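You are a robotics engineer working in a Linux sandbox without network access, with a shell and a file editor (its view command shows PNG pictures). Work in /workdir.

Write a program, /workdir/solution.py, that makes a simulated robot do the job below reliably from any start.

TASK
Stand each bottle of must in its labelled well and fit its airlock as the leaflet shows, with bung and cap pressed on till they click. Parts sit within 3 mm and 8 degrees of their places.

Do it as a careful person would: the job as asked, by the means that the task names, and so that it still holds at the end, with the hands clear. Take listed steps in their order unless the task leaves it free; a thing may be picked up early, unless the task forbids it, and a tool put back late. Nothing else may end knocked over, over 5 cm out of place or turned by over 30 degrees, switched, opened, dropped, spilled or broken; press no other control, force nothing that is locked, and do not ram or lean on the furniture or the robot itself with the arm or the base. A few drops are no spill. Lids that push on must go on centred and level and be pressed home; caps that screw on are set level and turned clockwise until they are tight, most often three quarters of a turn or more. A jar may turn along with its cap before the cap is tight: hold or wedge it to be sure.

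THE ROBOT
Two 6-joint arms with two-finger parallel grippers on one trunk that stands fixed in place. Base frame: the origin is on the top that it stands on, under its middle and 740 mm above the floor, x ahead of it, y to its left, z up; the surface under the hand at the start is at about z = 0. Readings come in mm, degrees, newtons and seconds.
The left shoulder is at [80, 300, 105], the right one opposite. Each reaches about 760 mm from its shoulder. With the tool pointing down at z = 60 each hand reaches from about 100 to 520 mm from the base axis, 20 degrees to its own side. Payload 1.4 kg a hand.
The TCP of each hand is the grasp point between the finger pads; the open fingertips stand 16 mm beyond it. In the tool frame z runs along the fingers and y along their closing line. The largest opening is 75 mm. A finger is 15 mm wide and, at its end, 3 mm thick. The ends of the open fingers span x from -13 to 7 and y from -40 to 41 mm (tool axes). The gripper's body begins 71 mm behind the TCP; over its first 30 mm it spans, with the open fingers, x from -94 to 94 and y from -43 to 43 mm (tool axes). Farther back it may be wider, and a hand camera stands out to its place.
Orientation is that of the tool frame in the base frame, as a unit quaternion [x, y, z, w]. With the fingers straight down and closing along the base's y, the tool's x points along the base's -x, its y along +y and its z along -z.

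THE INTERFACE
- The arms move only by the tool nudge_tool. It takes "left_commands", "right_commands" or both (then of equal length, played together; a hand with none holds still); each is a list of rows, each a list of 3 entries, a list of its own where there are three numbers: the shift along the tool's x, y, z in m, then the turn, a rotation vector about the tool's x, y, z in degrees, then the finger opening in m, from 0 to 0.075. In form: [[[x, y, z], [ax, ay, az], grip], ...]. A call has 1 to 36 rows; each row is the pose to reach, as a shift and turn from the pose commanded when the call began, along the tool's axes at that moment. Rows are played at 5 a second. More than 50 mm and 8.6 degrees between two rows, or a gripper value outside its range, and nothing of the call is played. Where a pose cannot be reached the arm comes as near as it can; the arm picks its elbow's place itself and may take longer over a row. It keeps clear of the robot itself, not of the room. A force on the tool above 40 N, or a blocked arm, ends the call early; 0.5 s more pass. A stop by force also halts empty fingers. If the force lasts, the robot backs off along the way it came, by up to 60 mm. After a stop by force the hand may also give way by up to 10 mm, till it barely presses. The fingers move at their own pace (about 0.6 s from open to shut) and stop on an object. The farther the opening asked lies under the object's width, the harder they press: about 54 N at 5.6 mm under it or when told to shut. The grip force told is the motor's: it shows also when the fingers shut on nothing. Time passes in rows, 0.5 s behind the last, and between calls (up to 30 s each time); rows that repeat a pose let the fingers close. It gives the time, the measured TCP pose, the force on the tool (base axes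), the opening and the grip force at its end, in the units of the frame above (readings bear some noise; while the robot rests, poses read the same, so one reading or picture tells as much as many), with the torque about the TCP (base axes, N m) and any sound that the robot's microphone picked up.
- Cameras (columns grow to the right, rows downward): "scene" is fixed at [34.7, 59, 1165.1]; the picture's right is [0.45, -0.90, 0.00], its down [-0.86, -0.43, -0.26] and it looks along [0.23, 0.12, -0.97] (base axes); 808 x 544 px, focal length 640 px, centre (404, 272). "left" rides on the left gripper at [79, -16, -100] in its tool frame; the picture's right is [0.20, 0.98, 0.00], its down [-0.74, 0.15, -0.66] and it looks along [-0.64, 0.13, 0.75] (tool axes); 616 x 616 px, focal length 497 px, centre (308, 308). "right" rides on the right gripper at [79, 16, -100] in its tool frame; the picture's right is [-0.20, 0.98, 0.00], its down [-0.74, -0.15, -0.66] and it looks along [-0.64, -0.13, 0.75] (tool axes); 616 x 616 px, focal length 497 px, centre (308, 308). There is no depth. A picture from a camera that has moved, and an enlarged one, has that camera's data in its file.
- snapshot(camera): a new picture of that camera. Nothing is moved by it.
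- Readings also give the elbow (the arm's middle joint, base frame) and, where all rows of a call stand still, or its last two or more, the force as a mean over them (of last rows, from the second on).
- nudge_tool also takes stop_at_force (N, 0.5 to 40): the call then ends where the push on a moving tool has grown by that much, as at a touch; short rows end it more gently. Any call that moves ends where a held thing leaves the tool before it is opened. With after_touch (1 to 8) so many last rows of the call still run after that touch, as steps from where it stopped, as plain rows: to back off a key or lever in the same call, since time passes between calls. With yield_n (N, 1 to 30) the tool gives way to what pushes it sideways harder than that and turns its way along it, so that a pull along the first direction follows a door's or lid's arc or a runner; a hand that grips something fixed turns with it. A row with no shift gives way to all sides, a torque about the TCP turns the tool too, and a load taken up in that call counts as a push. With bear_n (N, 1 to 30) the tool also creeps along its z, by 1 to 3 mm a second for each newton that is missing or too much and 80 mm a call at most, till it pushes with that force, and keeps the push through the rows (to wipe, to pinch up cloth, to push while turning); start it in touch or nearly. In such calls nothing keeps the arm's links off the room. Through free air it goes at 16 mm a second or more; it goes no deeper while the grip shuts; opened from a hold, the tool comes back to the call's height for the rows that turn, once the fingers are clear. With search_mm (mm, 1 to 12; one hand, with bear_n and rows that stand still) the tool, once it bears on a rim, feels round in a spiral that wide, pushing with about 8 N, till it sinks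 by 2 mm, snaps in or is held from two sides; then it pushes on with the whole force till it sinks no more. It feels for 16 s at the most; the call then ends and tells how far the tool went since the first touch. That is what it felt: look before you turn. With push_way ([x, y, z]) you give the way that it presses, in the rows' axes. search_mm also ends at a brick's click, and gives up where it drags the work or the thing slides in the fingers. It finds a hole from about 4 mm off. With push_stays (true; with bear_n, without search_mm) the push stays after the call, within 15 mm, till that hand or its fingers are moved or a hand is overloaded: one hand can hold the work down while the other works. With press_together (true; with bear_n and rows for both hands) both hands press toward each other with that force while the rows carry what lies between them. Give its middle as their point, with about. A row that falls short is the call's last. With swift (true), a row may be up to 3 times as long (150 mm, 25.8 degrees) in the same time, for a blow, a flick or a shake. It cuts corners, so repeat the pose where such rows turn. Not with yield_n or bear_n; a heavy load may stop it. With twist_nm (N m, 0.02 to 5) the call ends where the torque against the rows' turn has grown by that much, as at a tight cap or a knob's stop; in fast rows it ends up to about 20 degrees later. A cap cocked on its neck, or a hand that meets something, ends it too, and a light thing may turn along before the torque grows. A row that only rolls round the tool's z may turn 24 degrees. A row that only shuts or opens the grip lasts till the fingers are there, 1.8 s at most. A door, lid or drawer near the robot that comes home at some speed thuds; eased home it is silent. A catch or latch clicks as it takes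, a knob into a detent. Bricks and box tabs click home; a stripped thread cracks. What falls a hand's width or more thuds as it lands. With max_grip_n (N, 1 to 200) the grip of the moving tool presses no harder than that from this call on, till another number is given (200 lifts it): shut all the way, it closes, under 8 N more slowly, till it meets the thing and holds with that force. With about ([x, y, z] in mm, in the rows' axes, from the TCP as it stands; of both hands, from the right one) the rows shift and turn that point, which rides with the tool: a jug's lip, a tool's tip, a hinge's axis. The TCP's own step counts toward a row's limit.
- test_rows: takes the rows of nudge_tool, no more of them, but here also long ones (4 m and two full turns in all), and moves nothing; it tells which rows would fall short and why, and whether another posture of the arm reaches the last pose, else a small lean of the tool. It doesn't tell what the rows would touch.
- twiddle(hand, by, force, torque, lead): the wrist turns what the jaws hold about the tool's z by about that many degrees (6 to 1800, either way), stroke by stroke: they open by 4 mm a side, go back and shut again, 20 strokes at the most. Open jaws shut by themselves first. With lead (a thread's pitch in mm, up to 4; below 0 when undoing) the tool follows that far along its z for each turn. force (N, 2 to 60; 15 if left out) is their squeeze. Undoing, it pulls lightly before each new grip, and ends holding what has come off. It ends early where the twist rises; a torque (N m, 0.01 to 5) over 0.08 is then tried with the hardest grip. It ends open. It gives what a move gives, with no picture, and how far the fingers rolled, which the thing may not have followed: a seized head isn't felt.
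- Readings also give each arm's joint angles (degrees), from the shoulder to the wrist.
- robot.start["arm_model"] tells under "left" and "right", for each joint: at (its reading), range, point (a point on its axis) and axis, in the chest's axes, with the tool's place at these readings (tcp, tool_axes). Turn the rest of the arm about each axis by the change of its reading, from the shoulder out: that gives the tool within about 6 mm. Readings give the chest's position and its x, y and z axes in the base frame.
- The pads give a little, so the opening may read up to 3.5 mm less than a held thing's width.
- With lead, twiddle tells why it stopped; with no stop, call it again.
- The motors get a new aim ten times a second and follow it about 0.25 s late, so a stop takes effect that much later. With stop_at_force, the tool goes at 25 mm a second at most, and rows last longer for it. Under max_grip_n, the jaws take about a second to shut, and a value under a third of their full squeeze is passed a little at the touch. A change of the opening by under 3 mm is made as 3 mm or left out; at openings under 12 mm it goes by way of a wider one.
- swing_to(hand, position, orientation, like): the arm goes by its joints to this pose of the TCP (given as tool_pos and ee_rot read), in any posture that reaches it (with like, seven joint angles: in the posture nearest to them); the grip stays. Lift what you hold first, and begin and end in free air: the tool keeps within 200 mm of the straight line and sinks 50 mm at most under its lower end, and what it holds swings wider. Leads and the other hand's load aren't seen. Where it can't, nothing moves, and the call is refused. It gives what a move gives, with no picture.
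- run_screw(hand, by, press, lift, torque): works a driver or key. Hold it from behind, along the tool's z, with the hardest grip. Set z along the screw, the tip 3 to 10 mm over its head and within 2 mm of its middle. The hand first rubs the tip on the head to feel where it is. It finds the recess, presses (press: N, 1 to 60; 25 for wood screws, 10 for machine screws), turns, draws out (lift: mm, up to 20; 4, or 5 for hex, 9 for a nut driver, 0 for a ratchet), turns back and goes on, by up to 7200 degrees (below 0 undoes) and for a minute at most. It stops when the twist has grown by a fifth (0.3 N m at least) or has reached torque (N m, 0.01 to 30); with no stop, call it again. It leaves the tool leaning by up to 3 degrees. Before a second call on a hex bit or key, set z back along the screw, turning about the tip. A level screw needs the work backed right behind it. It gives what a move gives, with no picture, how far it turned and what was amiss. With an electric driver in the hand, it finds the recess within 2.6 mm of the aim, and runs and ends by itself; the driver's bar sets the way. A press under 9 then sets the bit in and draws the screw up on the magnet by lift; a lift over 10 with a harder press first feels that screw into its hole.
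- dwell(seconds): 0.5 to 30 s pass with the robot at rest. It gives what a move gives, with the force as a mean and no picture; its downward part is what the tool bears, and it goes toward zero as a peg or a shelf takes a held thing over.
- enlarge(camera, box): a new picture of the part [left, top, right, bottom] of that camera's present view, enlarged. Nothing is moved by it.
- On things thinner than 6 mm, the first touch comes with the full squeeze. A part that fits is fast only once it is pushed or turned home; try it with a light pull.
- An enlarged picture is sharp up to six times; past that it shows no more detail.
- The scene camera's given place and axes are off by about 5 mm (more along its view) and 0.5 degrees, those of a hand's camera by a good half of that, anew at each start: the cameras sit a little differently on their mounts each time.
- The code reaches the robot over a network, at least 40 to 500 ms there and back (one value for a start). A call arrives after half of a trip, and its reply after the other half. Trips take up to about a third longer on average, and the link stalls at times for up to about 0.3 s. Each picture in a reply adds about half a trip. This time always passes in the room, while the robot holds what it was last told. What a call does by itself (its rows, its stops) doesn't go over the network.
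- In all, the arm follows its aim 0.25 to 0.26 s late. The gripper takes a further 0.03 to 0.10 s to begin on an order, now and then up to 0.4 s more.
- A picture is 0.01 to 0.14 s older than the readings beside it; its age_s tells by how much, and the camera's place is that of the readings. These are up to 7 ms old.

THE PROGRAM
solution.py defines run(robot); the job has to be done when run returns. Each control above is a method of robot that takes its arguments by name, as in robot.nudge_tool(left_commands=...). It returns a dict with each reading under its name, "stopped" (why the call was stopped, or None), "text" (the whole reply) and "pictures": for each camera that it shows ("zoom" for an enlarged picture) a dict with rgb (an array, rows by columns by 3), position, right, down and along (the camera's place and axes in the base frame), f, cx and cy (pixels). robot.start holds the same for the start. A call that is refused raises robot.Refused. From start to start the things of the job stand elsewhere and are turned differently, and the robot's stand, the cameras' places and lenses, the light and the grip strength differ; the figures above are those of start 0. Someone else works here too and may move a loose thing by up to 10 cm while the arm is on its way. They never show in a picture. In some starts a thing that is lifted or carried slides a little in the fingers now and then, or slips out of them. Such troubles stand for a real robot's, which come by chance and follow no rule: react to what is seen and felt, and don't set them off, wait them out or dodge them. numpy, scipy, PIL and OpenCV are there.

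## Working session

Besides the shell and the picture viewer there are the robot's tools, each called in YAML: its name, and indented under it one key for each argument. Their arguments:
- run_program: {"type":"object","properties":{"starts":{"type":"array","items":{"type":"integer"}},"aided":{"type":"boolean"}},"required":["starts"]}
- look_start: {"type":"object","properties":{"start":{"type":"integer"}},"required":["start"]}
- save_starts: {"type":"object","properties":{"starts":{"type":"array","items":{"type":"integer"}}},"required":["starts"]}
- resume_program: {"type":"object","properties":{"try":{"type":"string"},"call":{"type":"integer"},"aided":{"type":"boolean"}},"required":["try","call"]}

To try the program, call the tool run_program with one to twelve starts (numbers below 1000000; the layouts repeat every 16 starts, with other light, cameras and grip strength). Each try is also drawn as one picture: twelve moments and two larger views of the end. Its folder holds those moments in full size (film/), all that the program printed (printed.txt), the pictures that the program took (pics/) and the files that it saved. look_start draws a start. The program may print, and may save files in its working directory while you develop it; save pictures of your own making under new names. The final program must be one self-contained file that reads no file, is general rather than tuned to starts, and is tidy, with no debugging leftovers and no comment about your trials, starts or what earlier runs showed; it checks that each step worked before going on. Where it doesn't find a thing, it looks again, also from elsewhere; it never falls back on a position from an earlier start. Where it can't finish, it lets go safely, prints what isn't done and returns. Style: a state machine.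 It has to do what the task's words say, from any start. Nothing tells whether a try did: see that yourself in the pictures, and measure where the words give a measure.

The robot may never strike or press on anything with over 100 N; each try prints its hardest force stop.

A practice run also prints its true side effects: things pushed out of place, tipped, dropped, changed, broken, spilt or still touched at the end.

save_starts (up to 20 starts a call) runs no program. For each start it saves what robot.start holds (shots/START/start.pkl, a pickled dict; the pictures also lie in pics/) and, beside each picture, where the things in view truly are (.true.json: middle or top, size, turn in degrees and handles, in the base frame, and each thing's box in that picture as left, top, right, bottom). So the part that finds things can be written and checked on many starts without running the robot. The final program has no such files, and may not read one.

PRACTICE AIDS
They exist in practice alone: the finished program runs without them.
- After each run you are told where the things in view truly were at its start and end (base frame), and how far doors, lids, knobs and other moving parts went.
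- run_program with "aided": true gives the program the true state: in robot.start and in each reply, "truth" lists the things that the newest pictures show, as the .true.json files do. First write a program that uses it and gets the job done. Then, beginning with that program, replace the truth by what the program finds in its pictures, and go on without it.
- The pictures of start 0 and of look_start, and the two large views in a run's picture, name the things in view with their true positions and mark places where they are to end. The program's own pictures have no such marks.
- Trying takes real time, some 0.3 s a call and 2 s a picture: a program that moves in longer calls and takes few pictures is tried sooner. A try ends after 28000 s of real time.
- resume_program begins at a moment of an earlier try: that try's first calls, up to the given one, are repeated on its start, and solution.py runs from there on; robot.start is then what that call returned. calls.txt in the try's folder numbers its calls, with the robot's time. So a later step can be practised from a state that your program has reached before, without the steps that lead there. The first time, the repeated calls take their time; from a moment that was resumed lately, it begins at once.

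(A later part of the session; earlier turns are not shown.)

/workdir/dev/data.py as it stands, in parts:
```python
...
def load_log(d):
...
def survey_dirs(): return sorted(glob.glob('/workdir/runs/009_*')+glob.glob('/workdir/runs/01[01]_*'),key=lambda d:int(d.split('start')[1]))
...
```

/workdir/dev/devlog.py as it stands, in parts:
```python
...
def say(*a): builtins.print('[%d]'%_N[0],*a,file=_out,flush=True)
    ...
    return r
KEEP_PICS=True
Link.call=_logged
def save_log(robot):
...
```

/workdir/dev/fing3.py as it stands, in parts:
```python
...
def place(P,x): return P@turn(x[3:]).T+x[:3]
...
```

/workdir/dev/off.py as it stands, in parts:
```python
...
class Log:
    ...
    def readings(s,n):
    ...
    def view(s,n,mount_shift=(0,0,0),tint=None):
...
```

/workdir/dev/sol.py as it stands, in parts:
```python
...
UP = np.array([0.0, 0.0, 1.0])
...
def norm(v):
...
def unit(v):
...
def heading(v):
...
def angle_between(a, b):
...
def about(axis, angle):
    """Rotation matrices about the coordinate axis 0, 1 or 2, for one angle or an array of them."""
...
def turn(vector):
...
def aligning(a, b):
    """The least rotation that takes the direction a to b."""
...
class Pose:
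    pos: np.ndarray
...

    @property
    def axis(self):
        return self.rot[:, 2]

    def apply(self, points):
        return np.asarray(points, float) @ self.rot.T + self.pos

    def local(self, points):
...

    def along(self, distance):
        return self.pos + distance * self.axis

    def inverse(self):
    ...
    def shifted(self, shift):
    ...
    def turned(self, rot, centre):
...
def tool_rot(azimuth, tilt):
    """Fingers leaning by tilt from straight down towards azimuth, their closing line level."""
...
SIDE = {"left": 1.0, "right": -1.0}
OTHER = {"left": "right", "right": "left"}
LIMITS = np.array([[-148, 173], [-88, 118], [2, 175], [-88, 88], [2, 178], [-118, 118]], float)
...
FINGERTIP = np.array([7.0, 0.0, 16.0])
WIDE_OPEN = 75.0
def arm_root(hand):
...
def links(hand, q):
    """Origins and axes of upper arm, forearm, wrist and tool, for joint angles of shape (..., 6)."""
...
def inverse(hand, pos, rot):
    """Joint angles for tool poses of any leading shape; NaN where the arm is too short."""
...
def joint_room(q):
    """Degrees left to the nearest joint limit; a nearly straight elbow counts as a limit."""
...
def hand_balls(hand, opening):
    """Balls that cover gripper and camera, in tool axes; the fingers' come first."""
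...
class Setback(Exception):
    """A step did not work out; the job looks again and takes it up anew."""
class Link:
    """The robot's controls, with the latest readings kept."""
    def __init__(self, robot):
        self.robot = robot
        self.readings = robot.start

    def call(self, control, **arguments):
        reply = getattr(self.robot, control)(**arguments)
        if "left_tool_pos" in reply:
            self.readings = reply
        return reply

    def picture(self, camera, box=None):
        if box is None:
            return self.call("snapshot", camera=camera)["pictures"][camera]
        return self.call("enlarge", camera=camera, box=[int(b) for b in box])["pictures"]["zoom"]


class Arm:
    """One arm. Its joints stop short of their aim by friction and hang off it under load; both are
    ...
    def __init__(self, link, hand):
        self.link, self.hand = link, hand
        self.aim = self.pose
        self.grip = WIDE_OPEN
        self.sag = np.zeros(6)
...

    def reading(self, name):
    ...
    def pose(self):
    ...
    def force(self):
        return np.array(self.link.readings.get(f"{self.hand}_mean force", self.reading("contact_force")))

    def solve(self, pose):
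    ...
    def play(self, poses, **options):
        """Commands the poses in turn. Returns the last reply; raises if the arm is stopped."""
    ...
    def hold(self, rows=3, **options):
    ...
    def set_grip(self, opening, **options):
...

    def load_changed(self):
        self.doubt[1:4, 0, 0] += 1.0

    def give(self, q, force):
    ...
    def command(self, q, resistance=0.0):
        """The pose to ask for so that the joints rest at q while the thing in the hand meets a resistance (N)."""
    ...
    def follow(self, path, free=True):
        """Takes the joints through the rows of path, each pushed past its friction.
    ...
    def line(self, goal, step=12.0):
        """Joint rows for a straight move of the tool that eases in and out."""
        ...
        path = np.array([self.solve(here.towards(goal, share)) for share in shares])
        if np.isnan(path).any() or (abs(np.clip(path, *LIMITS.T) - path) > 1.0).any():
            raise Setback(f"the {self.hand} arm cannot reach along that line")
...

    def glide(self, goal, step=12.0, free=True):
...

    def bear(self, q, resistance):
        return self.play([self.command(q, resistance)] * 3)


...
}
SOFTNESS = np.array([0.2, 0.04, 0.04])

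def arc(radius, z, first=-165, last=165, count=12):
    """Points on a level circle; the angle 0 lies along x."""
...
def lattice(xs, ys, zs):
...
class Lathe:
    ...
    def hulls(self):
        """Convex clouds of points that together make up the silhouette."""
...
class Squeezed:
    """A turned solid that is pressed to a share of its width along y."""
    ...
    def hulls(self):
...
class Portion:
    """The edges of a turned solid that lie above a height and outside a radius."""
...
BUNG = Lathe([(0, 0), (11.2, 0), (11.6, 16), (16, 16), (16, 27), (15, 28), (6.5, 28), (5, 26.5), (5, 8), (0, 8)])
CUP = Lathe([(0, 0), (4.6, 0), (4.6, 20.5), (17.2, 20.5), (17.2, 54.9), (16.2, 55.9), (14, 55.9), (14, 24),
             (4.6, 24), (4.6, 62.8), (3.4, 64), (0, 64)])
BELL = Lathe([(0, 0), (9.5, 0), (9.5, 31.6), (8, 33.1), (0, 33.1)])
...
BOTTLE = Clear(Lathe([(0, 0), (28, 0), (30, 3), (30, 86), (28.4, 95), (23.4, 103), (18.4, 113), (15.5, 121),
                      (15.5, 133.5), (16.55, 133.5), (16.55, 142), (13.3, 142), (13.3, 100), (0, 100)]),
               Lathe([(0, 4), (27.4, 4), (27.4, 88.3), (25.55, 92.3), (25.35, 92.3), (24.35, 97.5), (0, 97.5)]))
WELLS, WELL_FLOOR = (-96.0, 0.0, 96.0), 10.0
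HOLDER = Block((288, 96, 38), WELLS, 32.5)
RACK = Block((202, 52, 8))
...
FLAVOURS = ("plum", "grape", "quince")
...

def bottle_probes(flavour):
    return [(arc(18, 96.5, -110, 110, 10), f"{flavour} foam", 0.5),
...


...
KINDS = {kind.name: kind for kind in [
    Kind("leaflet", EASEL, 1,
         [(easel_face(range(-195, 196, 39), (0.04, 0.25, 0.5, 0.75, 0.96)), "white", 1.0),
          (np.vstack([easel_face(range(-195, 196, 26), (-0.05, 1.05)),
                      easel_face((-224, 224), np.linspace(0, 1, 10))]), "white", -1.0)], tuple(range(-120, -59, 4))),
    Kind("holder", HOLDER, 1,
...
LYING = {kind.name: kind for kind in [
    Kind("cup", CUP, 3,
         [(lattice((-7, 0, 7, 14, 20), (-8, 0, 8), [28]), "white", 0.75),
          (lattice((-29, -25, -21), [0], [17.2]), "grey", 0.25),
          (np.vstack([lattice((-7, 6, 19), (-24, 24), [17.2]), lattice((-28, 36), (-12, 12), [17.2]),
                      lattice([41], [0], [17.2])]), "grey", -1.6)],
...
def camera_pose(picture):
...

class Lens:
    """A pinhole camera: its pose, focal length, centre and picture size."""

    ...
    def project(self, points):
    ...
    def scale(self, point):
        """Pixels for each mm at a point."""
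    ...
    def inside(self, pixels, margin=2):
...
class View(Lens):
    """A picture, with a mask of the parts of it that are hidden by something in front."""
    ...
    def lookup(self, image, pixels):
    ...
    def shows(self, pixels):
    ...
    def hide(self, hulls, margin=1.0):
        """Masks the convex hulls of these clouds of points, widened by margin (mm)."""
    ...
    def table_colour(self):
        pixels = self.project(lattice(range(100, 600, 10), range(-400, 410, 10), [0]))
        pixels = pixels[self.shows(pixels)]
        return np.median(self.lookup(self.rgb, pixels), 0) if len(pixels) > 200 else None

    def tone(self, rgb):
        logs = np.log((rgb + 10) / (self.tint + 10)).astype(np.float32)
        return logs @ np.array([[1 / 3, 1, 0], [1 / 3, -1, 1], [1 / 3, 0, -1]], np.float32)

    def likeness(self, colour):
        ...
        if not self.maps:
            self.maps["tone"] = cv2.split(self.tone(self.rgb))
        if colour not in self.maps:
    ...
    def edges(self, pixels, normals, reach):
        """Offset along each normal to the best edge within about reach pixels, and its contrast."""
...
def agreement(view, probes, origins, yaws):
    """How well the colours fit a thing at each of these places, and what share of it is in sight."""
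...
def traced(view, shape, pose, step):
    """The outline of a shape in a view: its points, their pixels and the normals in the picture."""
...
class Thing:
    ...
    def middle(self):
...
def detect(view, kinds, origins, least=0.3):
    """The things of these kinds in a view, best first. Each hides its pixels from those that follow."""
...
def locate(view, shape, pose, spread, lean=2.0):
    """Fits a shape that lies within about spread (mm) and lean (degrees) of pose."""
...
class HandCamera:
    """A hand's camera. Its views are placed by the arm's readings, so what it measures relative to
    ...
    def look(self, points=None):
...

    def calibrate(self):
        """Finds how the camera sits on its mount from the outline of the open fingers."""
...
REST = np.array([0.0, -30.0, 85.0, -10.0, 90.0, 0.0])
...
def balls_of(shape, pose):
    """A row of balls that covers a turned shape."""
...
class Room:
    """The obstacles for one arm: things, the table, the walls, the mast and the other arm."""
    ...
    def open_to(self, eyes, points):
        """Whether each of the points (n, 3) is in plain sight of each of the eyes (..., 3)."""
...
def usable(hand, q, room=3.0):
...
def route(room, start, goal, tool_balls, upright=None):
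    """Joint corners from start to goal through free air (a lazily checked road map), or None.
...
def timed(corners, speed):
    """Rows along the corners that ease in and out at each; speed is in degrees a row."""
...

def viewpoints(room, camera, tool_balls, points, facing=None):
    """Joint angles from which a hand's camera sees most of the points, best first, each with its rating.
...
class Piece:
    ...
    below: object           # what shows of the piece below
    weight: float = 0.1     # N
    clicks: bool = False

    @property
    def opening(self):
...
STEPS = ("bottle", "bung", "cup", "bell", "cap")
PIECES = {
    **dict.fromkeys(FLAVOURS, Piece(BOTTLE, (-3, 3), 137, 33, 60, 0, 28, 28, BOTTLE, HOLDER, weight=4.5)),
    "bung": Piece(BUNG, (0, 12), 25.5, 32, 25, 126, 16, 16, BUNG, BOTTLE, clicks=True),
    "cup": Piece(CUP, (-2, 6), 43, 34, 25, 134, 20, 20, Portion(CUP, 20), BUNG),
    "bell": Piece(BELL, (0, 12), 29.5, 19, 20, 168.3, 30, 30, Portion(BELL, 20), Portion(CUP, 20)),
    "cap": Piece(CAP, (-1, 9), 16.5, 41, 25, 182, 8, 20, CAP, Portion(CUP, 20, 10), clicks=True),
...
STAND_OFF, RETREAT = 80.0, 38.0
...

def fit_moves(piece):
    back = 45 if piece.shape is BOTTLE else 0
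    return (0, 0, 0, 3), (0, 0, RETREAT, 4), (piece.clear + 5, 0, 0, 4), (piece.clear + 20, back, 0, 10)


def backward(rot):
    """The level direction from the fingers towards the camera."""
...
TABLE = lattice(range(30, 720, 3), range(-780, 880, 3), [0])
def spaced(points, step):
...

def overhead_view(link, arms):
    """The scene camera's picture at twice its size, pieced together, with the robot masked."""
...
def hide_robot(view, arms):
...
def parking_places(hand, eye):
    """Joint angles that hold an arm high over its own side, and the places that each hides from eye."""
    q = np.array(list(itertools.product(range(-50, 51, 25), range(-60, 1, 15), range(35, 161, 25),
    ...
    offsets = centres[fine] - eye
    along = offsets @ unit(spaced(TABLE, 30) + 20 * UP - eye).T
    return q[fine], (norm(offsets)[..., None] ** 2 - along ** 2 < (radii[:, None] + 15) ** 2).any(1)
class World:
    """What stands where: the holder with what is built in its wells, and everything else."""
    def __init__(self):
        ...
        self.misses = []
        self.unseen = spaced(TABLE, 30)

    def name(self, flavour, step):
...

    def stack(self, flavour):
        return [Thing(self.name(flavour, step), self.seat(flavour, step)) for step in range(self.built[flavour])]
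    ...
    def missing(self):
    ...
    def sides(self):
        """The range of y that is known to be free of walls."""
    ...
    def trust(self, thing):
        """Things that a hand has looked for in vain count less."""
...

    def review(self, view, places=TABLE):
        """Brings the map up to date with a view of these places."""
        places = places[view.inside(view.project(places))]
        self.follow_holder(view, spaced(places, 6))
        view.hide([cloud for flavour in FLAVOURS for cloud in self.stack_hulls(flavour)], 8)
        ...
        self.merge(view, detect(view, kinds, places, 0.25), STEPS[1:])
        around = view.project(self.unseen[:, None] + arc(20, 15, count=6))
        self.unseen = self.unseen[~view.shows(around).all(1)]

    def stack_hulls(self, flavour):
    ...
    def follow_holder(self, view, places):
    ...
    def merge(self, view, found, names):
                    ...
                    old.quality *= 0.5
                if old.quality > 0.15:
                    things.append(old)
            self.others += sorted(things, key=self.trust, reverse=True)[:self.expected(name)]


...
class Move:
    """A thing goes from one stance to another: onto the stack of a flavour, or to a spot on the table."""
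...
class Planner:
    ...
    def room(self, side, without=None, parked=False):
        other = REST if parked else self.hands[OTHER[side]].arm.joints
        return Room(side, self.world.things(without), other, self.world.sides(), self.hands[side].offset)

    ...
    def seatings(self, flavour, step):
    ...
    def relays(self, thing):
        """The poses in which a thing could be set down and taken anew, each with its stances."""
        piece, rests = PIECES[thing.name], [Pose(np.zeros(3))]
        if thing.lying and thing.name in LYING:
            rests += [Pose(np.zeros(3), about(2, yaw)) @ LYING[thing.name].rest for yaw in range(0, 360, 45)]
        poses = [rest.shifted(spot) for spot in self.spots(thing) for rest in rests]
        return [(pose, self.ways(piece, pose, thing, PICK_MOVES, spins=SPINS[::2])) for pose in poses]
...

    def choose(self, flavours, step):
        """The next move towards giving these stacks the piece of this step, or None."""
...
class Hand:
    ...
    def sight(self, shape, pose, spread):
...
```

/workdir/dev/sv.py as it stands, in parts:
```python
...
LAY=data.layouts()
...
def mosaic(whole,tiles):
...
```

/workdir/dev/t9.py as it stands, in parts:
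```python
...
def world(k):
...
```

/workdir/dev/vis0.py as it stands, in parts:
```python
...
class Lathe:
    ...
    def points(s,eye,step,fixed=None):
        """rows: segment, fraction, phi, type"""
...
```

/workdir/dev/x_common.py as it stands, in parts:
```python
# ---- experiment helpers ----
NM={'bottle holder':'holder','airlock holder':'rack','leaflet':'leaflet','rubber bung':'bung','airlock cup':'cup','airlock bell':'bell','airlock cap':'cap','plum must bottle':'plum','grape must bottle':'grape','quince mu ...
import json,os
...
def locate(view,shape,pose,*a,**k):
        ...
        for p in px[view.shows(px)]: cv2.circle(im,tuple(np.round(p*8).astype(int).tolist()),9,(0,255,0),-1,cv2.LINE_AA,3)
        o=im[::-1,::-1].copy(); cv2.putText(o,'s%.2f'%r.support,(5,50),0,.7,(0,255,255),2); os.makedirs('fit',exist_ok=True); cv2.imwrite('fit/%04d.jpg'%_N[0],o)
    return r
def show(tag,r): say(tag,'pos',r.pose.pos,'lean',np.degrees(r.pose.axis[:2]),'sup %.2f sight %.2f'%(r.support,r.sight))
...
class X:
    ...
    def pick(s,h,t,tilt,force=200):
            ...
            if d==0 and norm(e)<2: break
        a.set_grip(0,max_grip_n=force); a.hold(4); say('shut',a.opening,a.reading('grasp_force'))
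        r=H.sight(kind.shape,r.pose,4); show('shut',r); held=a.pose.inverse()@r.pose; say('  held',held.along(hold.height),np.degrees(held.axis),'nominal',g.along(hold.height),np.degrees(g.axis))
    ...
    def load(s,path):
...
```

View /workdir/runs/014_start12/pics/015_right.png

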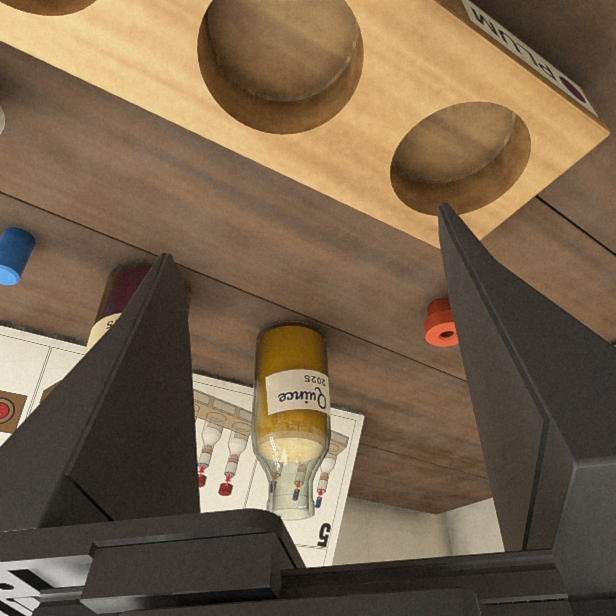

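```bash
cd /workdir; export OMP_NUM_THREADS=1 OPENBLAS_NUM_THREADS=1; cat > dev/t12.py <<'EOF'
from off import *
import sv
from types import SimpleNamespace as NS
def rect(v,P,sign):
    xs=np.arange(-150,150,.25); zs=np.arange(44,-6,-.25)
    X,Z=np.meshgrid(xs,zs); pts=np.stack([-sign*X,sign*48+0*X,Z],-1)
    px=v.project(P.apply(pts)).astype(np.float32)
    im=np.clip(cv2.remap(v.rgb,px,None,cv2.INTER_LINEAR)[...,::-1]*1.6,0,255).astype(np.uint8)
    for x in range(-140,141,10): cv2.line(im,(int((x+150)*4),0),(int((x+150)*4),14 if x%50 else 24),(0,255,0),1)
    for z in range(0,41,10): cv2.line(im,(0,int((44-z)*4)),(14,int((44-z)*4)),(0,255,0),1)
    return im
ims=[]
for d in sv.data.survey_dirs():
    s=int(d.split('start')[1])
    if s%16 not in (4,15,12,1,11,13): continue
    st,log=sv.data.load_log(d); rd_=log[17][3]
    v=View(sv.mosaic(log[18][3]['pictures']['scene'],[r['pictures']['zoom'] for n,c,k,r in log[19:23]]))
    hide_robot(v,[NS(hand=h,joints=np.delete(rd_[h+'_joint angles'],2)) for h in SIDE]); v.tint=v.table_colour()
    W=World(); W.follow_holder(v,spaced(TABLE,6))
    if W.holder is None: continue
    P=W.holder.pose; ims.append(rect(v,P,np.sign(P.local(v.eye.pos)[1])))
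L=Log('014'); v=L.view(15,(-.89,.46,-1.08)); u=[u for u in sv.LAY['12'] if 'bottle holder' in u['name']][0]
f=locate(v,HOLDER,Pose(np.array(u['centre'])*[1,1,0],about(2,u['yaw'])),28,3); print(f)
ims.append(rect(v,f.pose,np.sign(f.pose.local(v.eye.pos)[1])))
cv2.imwrite('v/a.png',np.vstack(ims))
EOF
python3 dev/t12.py
```

```text
Fit(pose=Pose(pos=array([287.14, -27.8 ,  -6.17]), rot=array([[ 0.13,  0.99,  0.04],
       [-0.99,  0.13,  0.02],
       [ 0.01, -0.05,  1.  ]])), support=np.float64(0.9583333333333334), sight=np.float64(0.8520710059171598))
```

View /workdir/v/a.png

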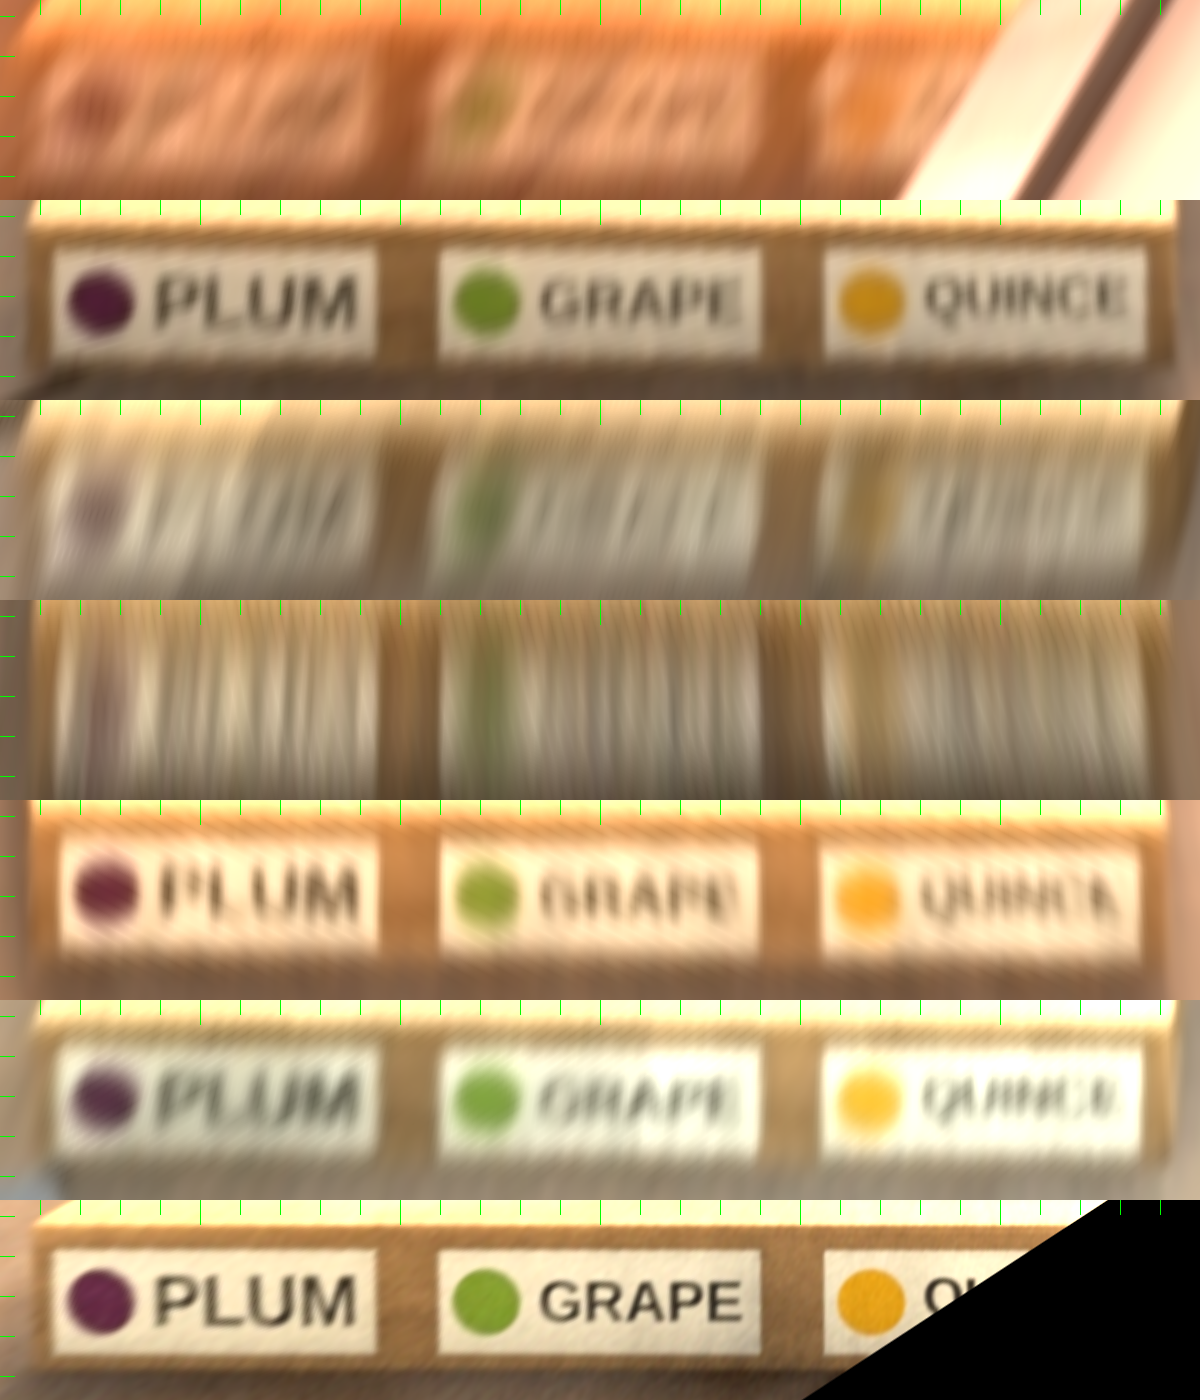

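```bash
cd /workdir; python3 - <<'EOF'
import re
def sub(path,old,new,count=1):
    s=open(path).read(); assert old in s,(path,old); open(path,'w').write(s.replace(old,new,count))
# ---- arm
sub('src/30_arm.py','''        self.readings = robot.start

    def call(self, control, **arguments):
        reply = getattr(self.robot, control)(**arguments)
        if "left_tool_pos" in reply:
            self.readings = reply
        return reply
''','''        self.readings = robot.start
        self.clicks = 0

    def call(self, control, **arguments):
        try:
            reply = getattr(self.robot, control)(**arguments)
        except self.robot.Refused as refusal:
            raise Setback(f"{control} was refused: {refusal}") from refusal
        if "left_tool_pos" in reply:
            self.readings = reply
        self.clicks += any(sound in str(reply.get("heard")) for sound in ("snap", "click"))
        return reply
''')
sub('src/30_arm.py','''                self.aim = self.pose
                raise''','''                self.aim = self.command(self.joints)
                self.doubt[:, 0, 0] += 2.0
                raise''')
sub('src/30_arm.py','''    def load_changed(self):
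        self.doubt[1:4, 0, 0] += 1.0
''','''    def carry(self, weight):
        """Bears this weight (N) from the next command on."""
        self.doubt[1:4, 0, 0] += 0.2 * abs(weight - self.weight)
        self.weight = weight
''')
sub('src/30_arm.py','''    def bear(self, q, resistance):
        return self.play([self.command(q, resistance)] * 3)
''','''    def bear(self, q, resistance=0.0):
        return self.play([self.command(q, resistance)] * 4)
''')
sub('src/30_arm.py','''        if np.isnan(path).any() or (abs(np.clip(path, *LIMITS.T) - path) > 1.0).any():''',
'''        if not (abs(np.clip(path, *LIMITS.T) - path) < 2.0).all():''')
sub('src/30_arm.py','''    @property
    def force(self):
        return np.array(self.link.readings.get(f"{self.hand}_mean force", self.reading("contact_force")))

''','')
# ---- colours
sub('src/40_shapes.py','''SOFTNESS =''','''DOTS = {"plum": ((0.15, 2.0), (-2.0, 0.08)), "grape": ((-2.0, -0.07), (0.2, 3.0)), "quince": ((0.07, 0.7), (0.35, 3.0))}
SOFTNESS =''')
sub('src/40_shapes.py','''def bottle_probes(flavour):''','''def label(well, side):
    """Points on the dot and on the paper of a well's label, if it is on the holder's side y = side * 48."""
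    dot = lattice(28.5 + np.array([-3, 0, 3]), [48], (15.5, 18.5, 21.5))
    return [points * [side, side, 1] + [well, 0, 0] for points in (dot, lattice(range(-34, 20, 6), [48], (8.5, 28.5)))]


def bottle_probes(flavour):''')
sub('src/50_vision.py','''        pixels = self.project(lattice(range(100, 600, 10), range(-400, 410, 10), [0]))
        pixels = pixels[self.shows(pixels)]
        return np.median(self.lookup(self.rgb, pixels), 0) if len(pixels) > 200 else None

    def tone(self, rgb):
        logs = np.log((rgb + 10) / (self.tint + 10)).astype(np.float32)
        return logs @ np.array([[1 / 3, 1, 0], [1 / 3, -1, 1], [1 / 3, 0, -1]], np.float32)
''','''        pixels = self.project(lattice(range(100, 600, 10), range(-400, 410, 10), [0]))
        pixels = pixels[self.shows(pixels)]
        return np.median(self.lookup(self.rgb, pixels) if len(pixels) > 50 else self.rgb.reshape(-1, 3), 0)
''')
sub('src/50_vision.py','cv2.split(self.tone(self.rgb))','cv2.split(tone(self.rgb, self.tint))')
sub('src/50_vision.py','''class Lens:''','''def tone(rgb, reference):
    """Lightness, redness and yellowness against a reference colour."""
    logs = np.log((rgb + 10) / (reference + 10)).astype(np.float32)
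    return logs @ np.array([[1 / 3, 1, 0], [1 / 3, -1, 1], [1 / 3, 0, -1]], np.float32)


class Lens:''')
s=open('src/50_vision.py').read()
s=s.rstrip()+'''


def track(view, shape, pose, spread=4.0, lean=1.5):
    """Fits a shape that should lie close to pose, but may have slid."""
    near, far = (locate(view, shape, pose, scale * spread, scale * lean) for scale in (1, 3))
    return far if far.support > near.support + 0.06 else near


def flavour_of(view, pose):
    """The must whose colours fit the bottle at pose best."""
    yaw = np.array([heading(pose.pos - view.eye.pos)])
    foot = pose.along(90) - 90 * UP
    return max(FLAVOURS, key=lambda flavour: agreement(view, KINDS[flavour].probes[:2], foot[None], yaw)[0])


def read_labels(view, holder):
    """The wells by flavour, as far as the dots on their labels show."""
    eye = holder.local(view.eye.pos) - 18 * UP
    side, wells = np.sign(eye[1]), {}
    for well in WELLS:
        dot, paper = (view.project(holder.apply(points)) for points in label(well, side))
        if abs(eye[1]) - 48 < 0.25 * norm(eye) or not view.shows(dot).all() or view.shows(paper).mean() < 0.4:
            continue
        shade = tone(*(np.median(view.lookup(view.rgb, pixels[view.shows(pixels)]), 0) for pixels in (dot, paper)))
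        for flavour, box in DOTS.items():
            if shade[0] < -0.15 and all(low < value < high for value, (low, high) in zip(shade[1:], box)):
                if flavour in wells:
                    return {}
                wells[flavour] = well
    return wells


'''
open('src/50_vision.py','w').write(s)
# ---- viewpoints
s=open('src/70_plan.py').read()
s=s[:s.index('def viewpoints')]+'''def viewpoints(room, camera, tool_balls, points, facing=None, lowest=0.0):
    """Joint angles from which a hand's camera sees most of the points, best first, each with its rating.
    facing: the normal of the face on which they lie. lowest: the least height of the tool."""
    random, count = np.random.default_rng(1), 12000
    bearing = random.uniform(-180, 180, count) if facing is None else heading(facing) + random.uniform(-75, 75, count)
    rise = random.uniform(20, 72, count) if facing is not None else random.uniform(45, 90, count)
    rot = tool_rot(bearing + 180, 90 - rise) @ about(2, random.uniform(-180, 180, count))
    away, far = -rot[:, :, 2], random.uniform(220, 450, count)
    rot = rot @ about(1, random.uniform(12, 28, count))
    eyes = points.mean(0) + far[:, None] * away
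    tcp = eyes - rot @ camera.mount.pos
    q = inverse(room.hand, tcp, rot)
    fine = np.flatnonzero(usable(room.hand, q, 6.0) & (tcp[:, 2] > lowest))[:500]
    fine = fine[room.gap(q[fine], tool_balls) > 35]
    q, eyes, rot = q[fine], eyes[fine], rot[fine]
    lens = camera.lens(Pose(np.zeros(3)))
    pixels = lens.project((points - eyes[:, None]) @ rot + camera.mount.pos)
    seen = lens.inside(pixels, 30) & (pixels[..., 1] < lens.project(FINGERTIP)[1] - 20) & room.open_to(eyes, points)
    squareness = 1.0 if facing is None else np.clip(away[fine] @ facing / 0.55, 0, 1)
    rating = seen.mean(1) * squareness - far[fine] / 4000 - (abs(q[:, 5]) + abs(q[:, 4] - 90)) / 2000
    return [(rating[k], q[k]) for k in np.argsort(-rating)]


'''
open('src/70_plan.py','w').write(s)
# ---- pieces
s=open('src/75_grasp.py').read()
s=s.replace('''    weight: float = 0.1     # N
    clicks: bool = False
''','''    weight: float = 0.1     # N
    clicks: bool = False
    play: bool = False      # it sits with play, so the hand has to centre it
''').replace('BOTTLE, HOLDER, weight=4.5)','BOTTLE, HOLDER, 4.5, play=True)').replace('Portion(BELL, 20), Portion(CUP, 20))','Portion(BELL, 20), Portion(CUP, 20), play=True)')
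s=s.replace('''def fit_moves(piece):
    back = 45 if piece.shape is BOTTLE else 0
    return (0, 0, 0, 3), (0, 0, RETREAT, 4), (piece.clear + 5, 0, 0, 4), (piece.clear + 20, back, 0, 10)
''','''def fit_moves(piece):
    """The last of them leads to where the hand first looks for the seat."""
    back = 45 if piece.shape is BOTTLE else 0
    return (0, 0, 0, 3), (0, 0, RETREAT, 4), (piece.clear + 5, 0, 0, 4), (piece.clear + 20, back, 0, 10)
''')
open('src/75_grasp.py','w').write(s)
# ---- world
sub('src/77_world.py','''def overhead_view(link, arms):''','''CELLS = spaced(TABLE, 30)


def overhead_view(link, arms):''')
sub('src/77_world.py','unit(spaced(TABLE, 30) + 20 * UP - eye)','unit(CELLS + 20 * UP - eye)')
sub('src/77_world.py','and the places that each hides from eye','and the cells that each hides from eye')
sub('src/77_world.py','''        self.unseen = spaced(TABLE, 30)
''','''        self.interest = None
        self.look_anew()

    def look_anew(self):
        """Rates each cell by how likely it is to hide something."""
        reaches = np.array([norm(CELLS - arm_root(hand)) for hand in SIDE]).min(0)
        self.interest = (CELLS[:, 0] > 80) * (reaches > 150) * np.clip((720 - reaches) / 200, 0, 1)

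    def has_seen(self, view):
        self.interest[view.shows(view.project(CELLS[:, None] + arc(20, 15, count=6))).all(1)] *= 0.1
''')
sub('src/77_world.py','''    def review(self, view, places=TABLE):
        """Brings the map up to date with a view of these places."""
        places = places[view.inside(view.project(places))]
''','''    def review(self, view):
        """Brings the map up to date with a view from the scene camera."""
        places = TABLE[view.inside(view.project(TABLE))]
''')
sub('src/77_world.py','''        around = view.project(self.unseen[:, None] + arc(20, 15, count=6))
        self.unseen = self.unseen[~view.shows(around).all(1)]
''','''        self.has_seen(view)

    def supplement(self, view):
        """Adds the missing things that a hand's camera shows."""
        view.hide([cloud for thing in self.things() if thing.shape is not RACK for cloud in thing.hulls()], 12)
        places = TABLE[view.shows(view.project(TABLE + 20 * UP)) & (norm(TABLE - view.eye.pos) < 650)]
        kinds = [kind for kind in [*KINDS.values(), *LYING.values()] if kind.name in self.missing()]
        for thing in detect(view, kinds, places):
            if thing.name == "holder":
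                self.holder = self.holder or thing
            elif thing.name in self.missing() and self.trust(thing) > 0.15:
                self.others.append(thing)
        self.has_seen(view)

    def lose(self, thing):
        """Strikes out a thing that a hand has not found in its place."""
        self.others.remove(thing)
        self.misses.append((thing.name, thing.middle))
''')
sub('src/77_world.py','''                if old.quality > 0.15:
                    things.append(old)
            self.others += sorted(things, key=self.trust, reverse=True)[:self.expected(name)]''','''                things.append(old)
            things = [thing for thing in things if self.trust(thing) > 0.15]
            self.others += sorted(things, key=self.trust, reverse=True)[:self.expected(name)]''')
sub('src/77_world.py','''    def stack(self, flavour):''','''    def support(self, flavour, step):
        """The thing on which the piece of this step sits."""
        step -= 1 + (STEPS[step] == "cap")
        return self.holder if step < 0 else Thing(self.name(flavour, step), self.seat(flavour, step))

    def stack(self, flavour):''')
sub('src/78_choose.py','other = REST if parked else self.hands[OTHER[side]].arm.joints\n        return Room(side, self.world.things(without), other, self.world.sides(), self.hands[side].offset)',
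 'other = self.hands[OTHER[side]]\n        return Room(side, self.world.things(without), other.parking if parked else other.arm.joints,\n                    self.world.sides(), self.hands[side].offset)')
sub('src/78_choose.py','''        piece, rests = PIECES[thing.name], [Pose(np.zeros(3))]
        if thing.lying and thing.name in LYING:
            rests += [Pose(np.zeros(3), about(2, yaw)) @ LYING[thing.name].rest for yaw in range(0, 360, 45)]
''','''        piece, rests = PIECES[thing.name], [Pose(np.zeros(3))]
        if thing.shape is CUP:
            rests = [Pose(np.zeros(3), about(2, yaw)) @ LYING["cup"].rest for yaw in range(0, 360, 45)]
''')
sub('src/78_choose.py','''    def choose(self, flavours, step):''','''    def laying(self, thing, key):
        """A move to the table for a thing that a hand holds at some (hand, tilt), or None."""
        moves = [Move(thing, ways[key], ways[key], pose, None, ways[key].cost)
                 for pose, ways in self.relays(thing) if key in ways]
        return min(moves, key=lambda move: move.cost, default=None)

    def choose(self, flavours, step):''')
EOF
cat > src/80_hand.py <<'EOF'
# ---------------------------------------------------------------------------------------------
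# A hand that steers by its camera
# ---------------------------------------------------------------------------------------------

FULL_GRIP, HARDEST_PUSH = 60.0, 42.0


def surroundings(shape, pose, margin):
    """Points that frame a shape with some room round it."""
    cloud = pose.apply(np.vstack(shape.hulls()))
    return np.vstack([cloud + margin * way for way in np.vstack([np.eye(3), -np.eye(3)])])


def carried_to(tool, held, goal):
    """The tool pose nearest in turn to tool that puts a held thing (in tool axes) on goal's axis and foot."""
    rot = aligning((tool @ held).axis, goal.axis) @ tool.rot
    return Pose(goal.pos - rot @ held.pos, rot)


def backed(tool, distance):
    return tool.shifted(-distance * tool.axis)


def squared(pose):
    """The same turned solid, with its y as near the tool's y as can be."""
    x = unit(np.cross([0, 1, 0], pose.axis))
    return Pose(pose.pos, np.column_stack([x, np.cross(pose.axis, x), pose.axis]))


def sure(result, shape, what):
    """The pose of a fit, if enough of its outline lies on edges."""
    if result.support < (0.42 if shape is BOTTLE else 0.55):
        raise Setback(f"{what} is not to be seen where it should be")
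    return result.pose


@dataclass
class Site:
    """The thing below a seat as a hand sees it, and the seat's place in its axes."""
    name: str
    shape: object
    pose: Pose
    seat: np.ndarray

    def over(self, gap):
        return Pose(self.pose.apply(self.seat + gap * UP), self.pose.rot)

    def frame(self, margin):
        if self.shape is HOLDER:
            return surroundings(HOLDER, self.pose, margin)
        return self.pose.apply(np.vstack([arc(22 + margin, self.shape.top + z) for z in (margin, -40)]))


class Hand:
    """offset: how far its readings lie off the map; slant: the vertical in its readings, in the axes
    of its first joint; load: the thing in its fingers, in tool axes."""

    def __init__(self, link, side):
        self.side = side
        self.arm = Arm(link, side)
        self.camera = HandCamera(self.arm)
        self.parking = REST
        self.offset, self.slant, self.sightings = np.zeros(3), UP, 0
        self.load = None

    @property
    def piece(self):
        return PIECES[self.load.name]

    @property
    def trunk(self):
        return about(2, -SIDE[self.side] * self.arm.joints[0])

    @property
    def plumb(self):
        return self.trunk @ self.slant

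    def expected(self, pose, height):
        """How a pose of the map should read; height is where on its axis that matters."""
        return pose.turned(aligning(UP, self.plumb), pose.along(height)).shifted(self.offset)

    def compare(self, mapped, seen, height):
        """Learns from a thing of the map that the camera has found."""
        self.sightings += 1
        share = max(1 / self.sightings, 0.4)
        self.offset = self.offset + share * (seen.along(height) - mapped.along(height) - self.offset)
        if mapped.axis[2] > 0.99:
            self.slant = unit(self.slant + share * (seen.axis @ self.trunk - self.slant))

    def balls(self):
        balls = hand_balls(self.side, max(self.arm.opening, self.arm.grip))
        return balls if self.load is None else np.vstack([balls, balls_of(self.load.shape, self.load.pose)])

    def travel(self, room, goal):
        """Goes through free air to joint angles."""
        if np.isnan(goal).any():
            raise Setback(f"the {self.side} arm cannot reach there")
        if abs(goal - self.arm.joints).max() < 1.5:
            return
        full = self.load is not None and self.load.shape is BOTTLE
        corners = route(room, self.arm.joints, goal, self.balls(), self.load.pose.axis if full else None)
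        if corners is None:
            raise Setback(f"no free way for the {self.side} arm")
        self.arm.follow(timed(corners, 4.0 if full else 6.0))

    def reachable(self, tool, centre):
        """The tool's pose, pitched a little about centre if a joint would otherwise pass its limit."""
        options = [tool.turned(turn(angle * tool.rot[:, 1]), centre) for angle in (0, 1.5, -1.5, 3, -3, 5, -5, 7, -7)]
        return next((option for option in options if joint_room(self.arm.solve(option)) > 0.5), tool)

    def withdraw(self, distance):
        """Draws the fingers back along their length."""
        goal = backed(self.arm.pose, distance)
        self.arm.glide(self.reachable(goal, goal.pos))

    def rise(self, shift):
        goal = self.arm.pose.shifted(shift)
        self.arm.glide(self.reachable(goal, goal.pos))

    # -- Taking a thing

    def find(self, thing):
        """The pose of a thing of the map in the arm's readings."""
        guess = self.expected(thing.pose, thing.shape.pivot)
        view = self.camera.look(surroundings(thing.shape, guess, 28))
        pose = sure(locate(view, thing.shape, guess, 28, 8 if thing.lying else 3), thing.shape, f"the {thing.name}")
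        if thing.shape is BOTTLE and flavour_of(view, pose) != thing.name:
            raise Setback(f"that bottle does not hold the {thing.name} must")
        self.compare(thing.pose, pose, thing.shape.pivot)
        return pose

    def straddle(self, name, shape, pose, tilt):
        """Brings the open fingers round a piece, of which shape shows; returns its pose."""
        piece, start = PIECES[name], self.arm.pose
        grip = piece.grip(tilt)
        for distance, tolerance in ((30, 5.0), (0, 1.8)):
            for _ in range(4):
                goal = backed(carried_to(start, grip, pose), distance)
                self.arm.glide(self.reachable(goal, goal.apply(grip.along(piece.height))))
                view = self.camera.look(surroundings(shape, pose, 10))
                pose = sure(track(view, shape, pose), shape, f"the {name}")
                miss = view.tool.local(pose.along(piece.height)) - grip.along(piece.height) - distance * UP
                if norm(miss) < tolerance:
                    break
        return pose

    def shut(self, name, pose):
        """Shuts the fingers on the piece at pose."""
        piece = PIECES[name]
        self.arm.set_grip(0.0, max_grip_n=piece.squeeze)
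        self.arm.hold(4)
        held = self.arm.pose.inverse() @ pose
        self.arm.lever = held.along(piece.height) * [1, 0, 1]
        self.load = Thing(name, squared(held.shifted(self.arm.lever - held.along(piece.height))))
        if not self.holds():
            raise Setback(f"the fingers have not got the {name}")

    def holds(self):
        return self.load is not None and 0.55 * self.piece.width < self.arm.opening < self.piece.width + 5

    def lift(self):
        pose = self.arm.pose @ self.load.pose
        self.arm.carry(self.piece.weight)
        self.rise(45 * (pose.axis if pose.axis[2] > 0.98 else self.plumb))
        self.see_load(self.camera.look(self.load_frame()))

    def load_frame(self):
        return surroundings(self.load.shape, self.arm.pose @ self.load.pose, 8)

    def see_load(self, view, shape=None):
        """Measures how the load lies in the fingers, and masks it in the view."""
        if not self.holds():
            raise Setback(f"the {self.load.name} has left the fingers")
        shape = shape or self.load.shape
        if shape is BUNG:
            shape = Squeezed(BUNG, min((self.arm.opening + 1) / self.piece.width, 1.0))
        pose = sure(track(view, shape, view.tool @ self.load.pose, 3.0, 2.0), shape, f"the {self.load.name} in the hand")
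        self.load.pose = squared(view.tool.inverse() @ pose)
        view.hide([pose.apply(cloud) for cloud in shape.hulls()], 0.7)
        return pose

    # -- Putting it in its place

    def measure(self, site, spread=4.0, shape=None):
        """One picture of the load and the site. Returns where the load's foot is, from its seat."""
        view = self.camera.look(np.vstack([self.load_frame(), site.frame(spread + 3)]))
        pose = self.see_load(view, shape)
        result = locate(view, site.shape, site.pose, spread, 3.0) if spread > 10 else track(view, site.shape, site.pose, spread, 1.0)
        site.pose = sure(result, site.shape, f"the {site.name} below")
        return site.over(0).local(pose.pos)

    def bring(self, goal, free=True):
        tool = carried_to(self.arm.pose, self.load.pose, goal)
        self.arm.glide(self.reachable(tool, goal.pos), 8.0, free)

    def hover(self, site, gap, tolerance, tries=6, shape=None):
        """Centres the load over its seat; returns how far it is still off."""
        for _ in range(tries):
            self.bring(site.over(gap))
            miss = self.measure(site, shape=shape) - gap * UP
            if norm(miss[:2]) < tolerance and abs(miss[2]) < 2 * tolerance + 0.5:
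                break
        return norm(miss[:2])

    def push(self, site, force):
        self.arm.bear(self.seated, force * site.pose.axis)

    def insert(self, site):
        """Lowers the load into its seat, as far as it goes without force."""
        piece = self.piece
        self.hover(site, piece.clear + 8, 4.0)
        if self.hover(site, piece.entry + 3, 0.9) > 2.5:
            raise Setback(f"the {self.load.name} will not stay over its seat")
        gap = 4.0 * piece.play
        self.bring(site.over(gap), free=False)
        self.seated = self.arm.solve(carried_to(self.arm.pose, self.load.pose, site.over(0)))
        if not piece.play:
            self.push(site, 8.0 if piece.clicks else 5.0)
        if self.measure(site, 6.0, piece.shown)[2] > gap + (5.0 if piece.play or piece.clicks else 2.5):
            raise Setback(f"the {self.load.name} has not gone in")

    def centre(self, site):
        """Centres a load that sits with play. A bottle is set down; a bell drops the last bit."""
        piece = self.piece
        if piece.shape is not BOTTLE:
            self.hover(site, 2.5, 0.8, 4, piece.shown)
            return
        for _ in range(4):
            self.hover(site, 4.0, 0.9, 4)
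            self.bring(site.over(-2.0), free=False)
            if norm(self.measure(site)[:2]) < 1.2:
                break
        self.unburden()

    def unburden(self):
        """Lets the table or the seat take the load over."""
        self.arm.carry(0.0)
        self.arm.bear(self.arm.joints)

    def press(self, site, clicks):
        """Pushes ever harder until there is a click beyond the count of clicks, then eases off."""
        link = self.arm.link
        self.arm.set_grip(0.0, max_grip_n=FULL_GRIP)
        for force in np.arange(12.0, HARDEST_PUSH + 1, 3.0):
            self.push(site, force)
            if link.clicks > clicks or norm(self.arm.reading("contact_force")) > 36:
                break
        self.push(site, force / 2)
        self.push(site, 1.0)

    def set_down(self, goal):
        """Lowers the load on to the table; goal is its pose there on the map. Returns its pose as read."""
        goal = self.expected(goal, self.piece.height)
        self.see_load(self.camera.look(self.load_frame()))
        self.bring(goal.shifted(12 * self.plumb))
        for depth in range(3, 28, 4):
            self.bring(goal.shifted(-depth * self.plumb), free=False)
            if ((self.arm.pose @ self.load.pose).pos - goal.pos) @ self.plumb > 4.0 - depth:
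                break
        self.unburden()
        return self.arm.pose @ self.load.pose

    def let_go(self):
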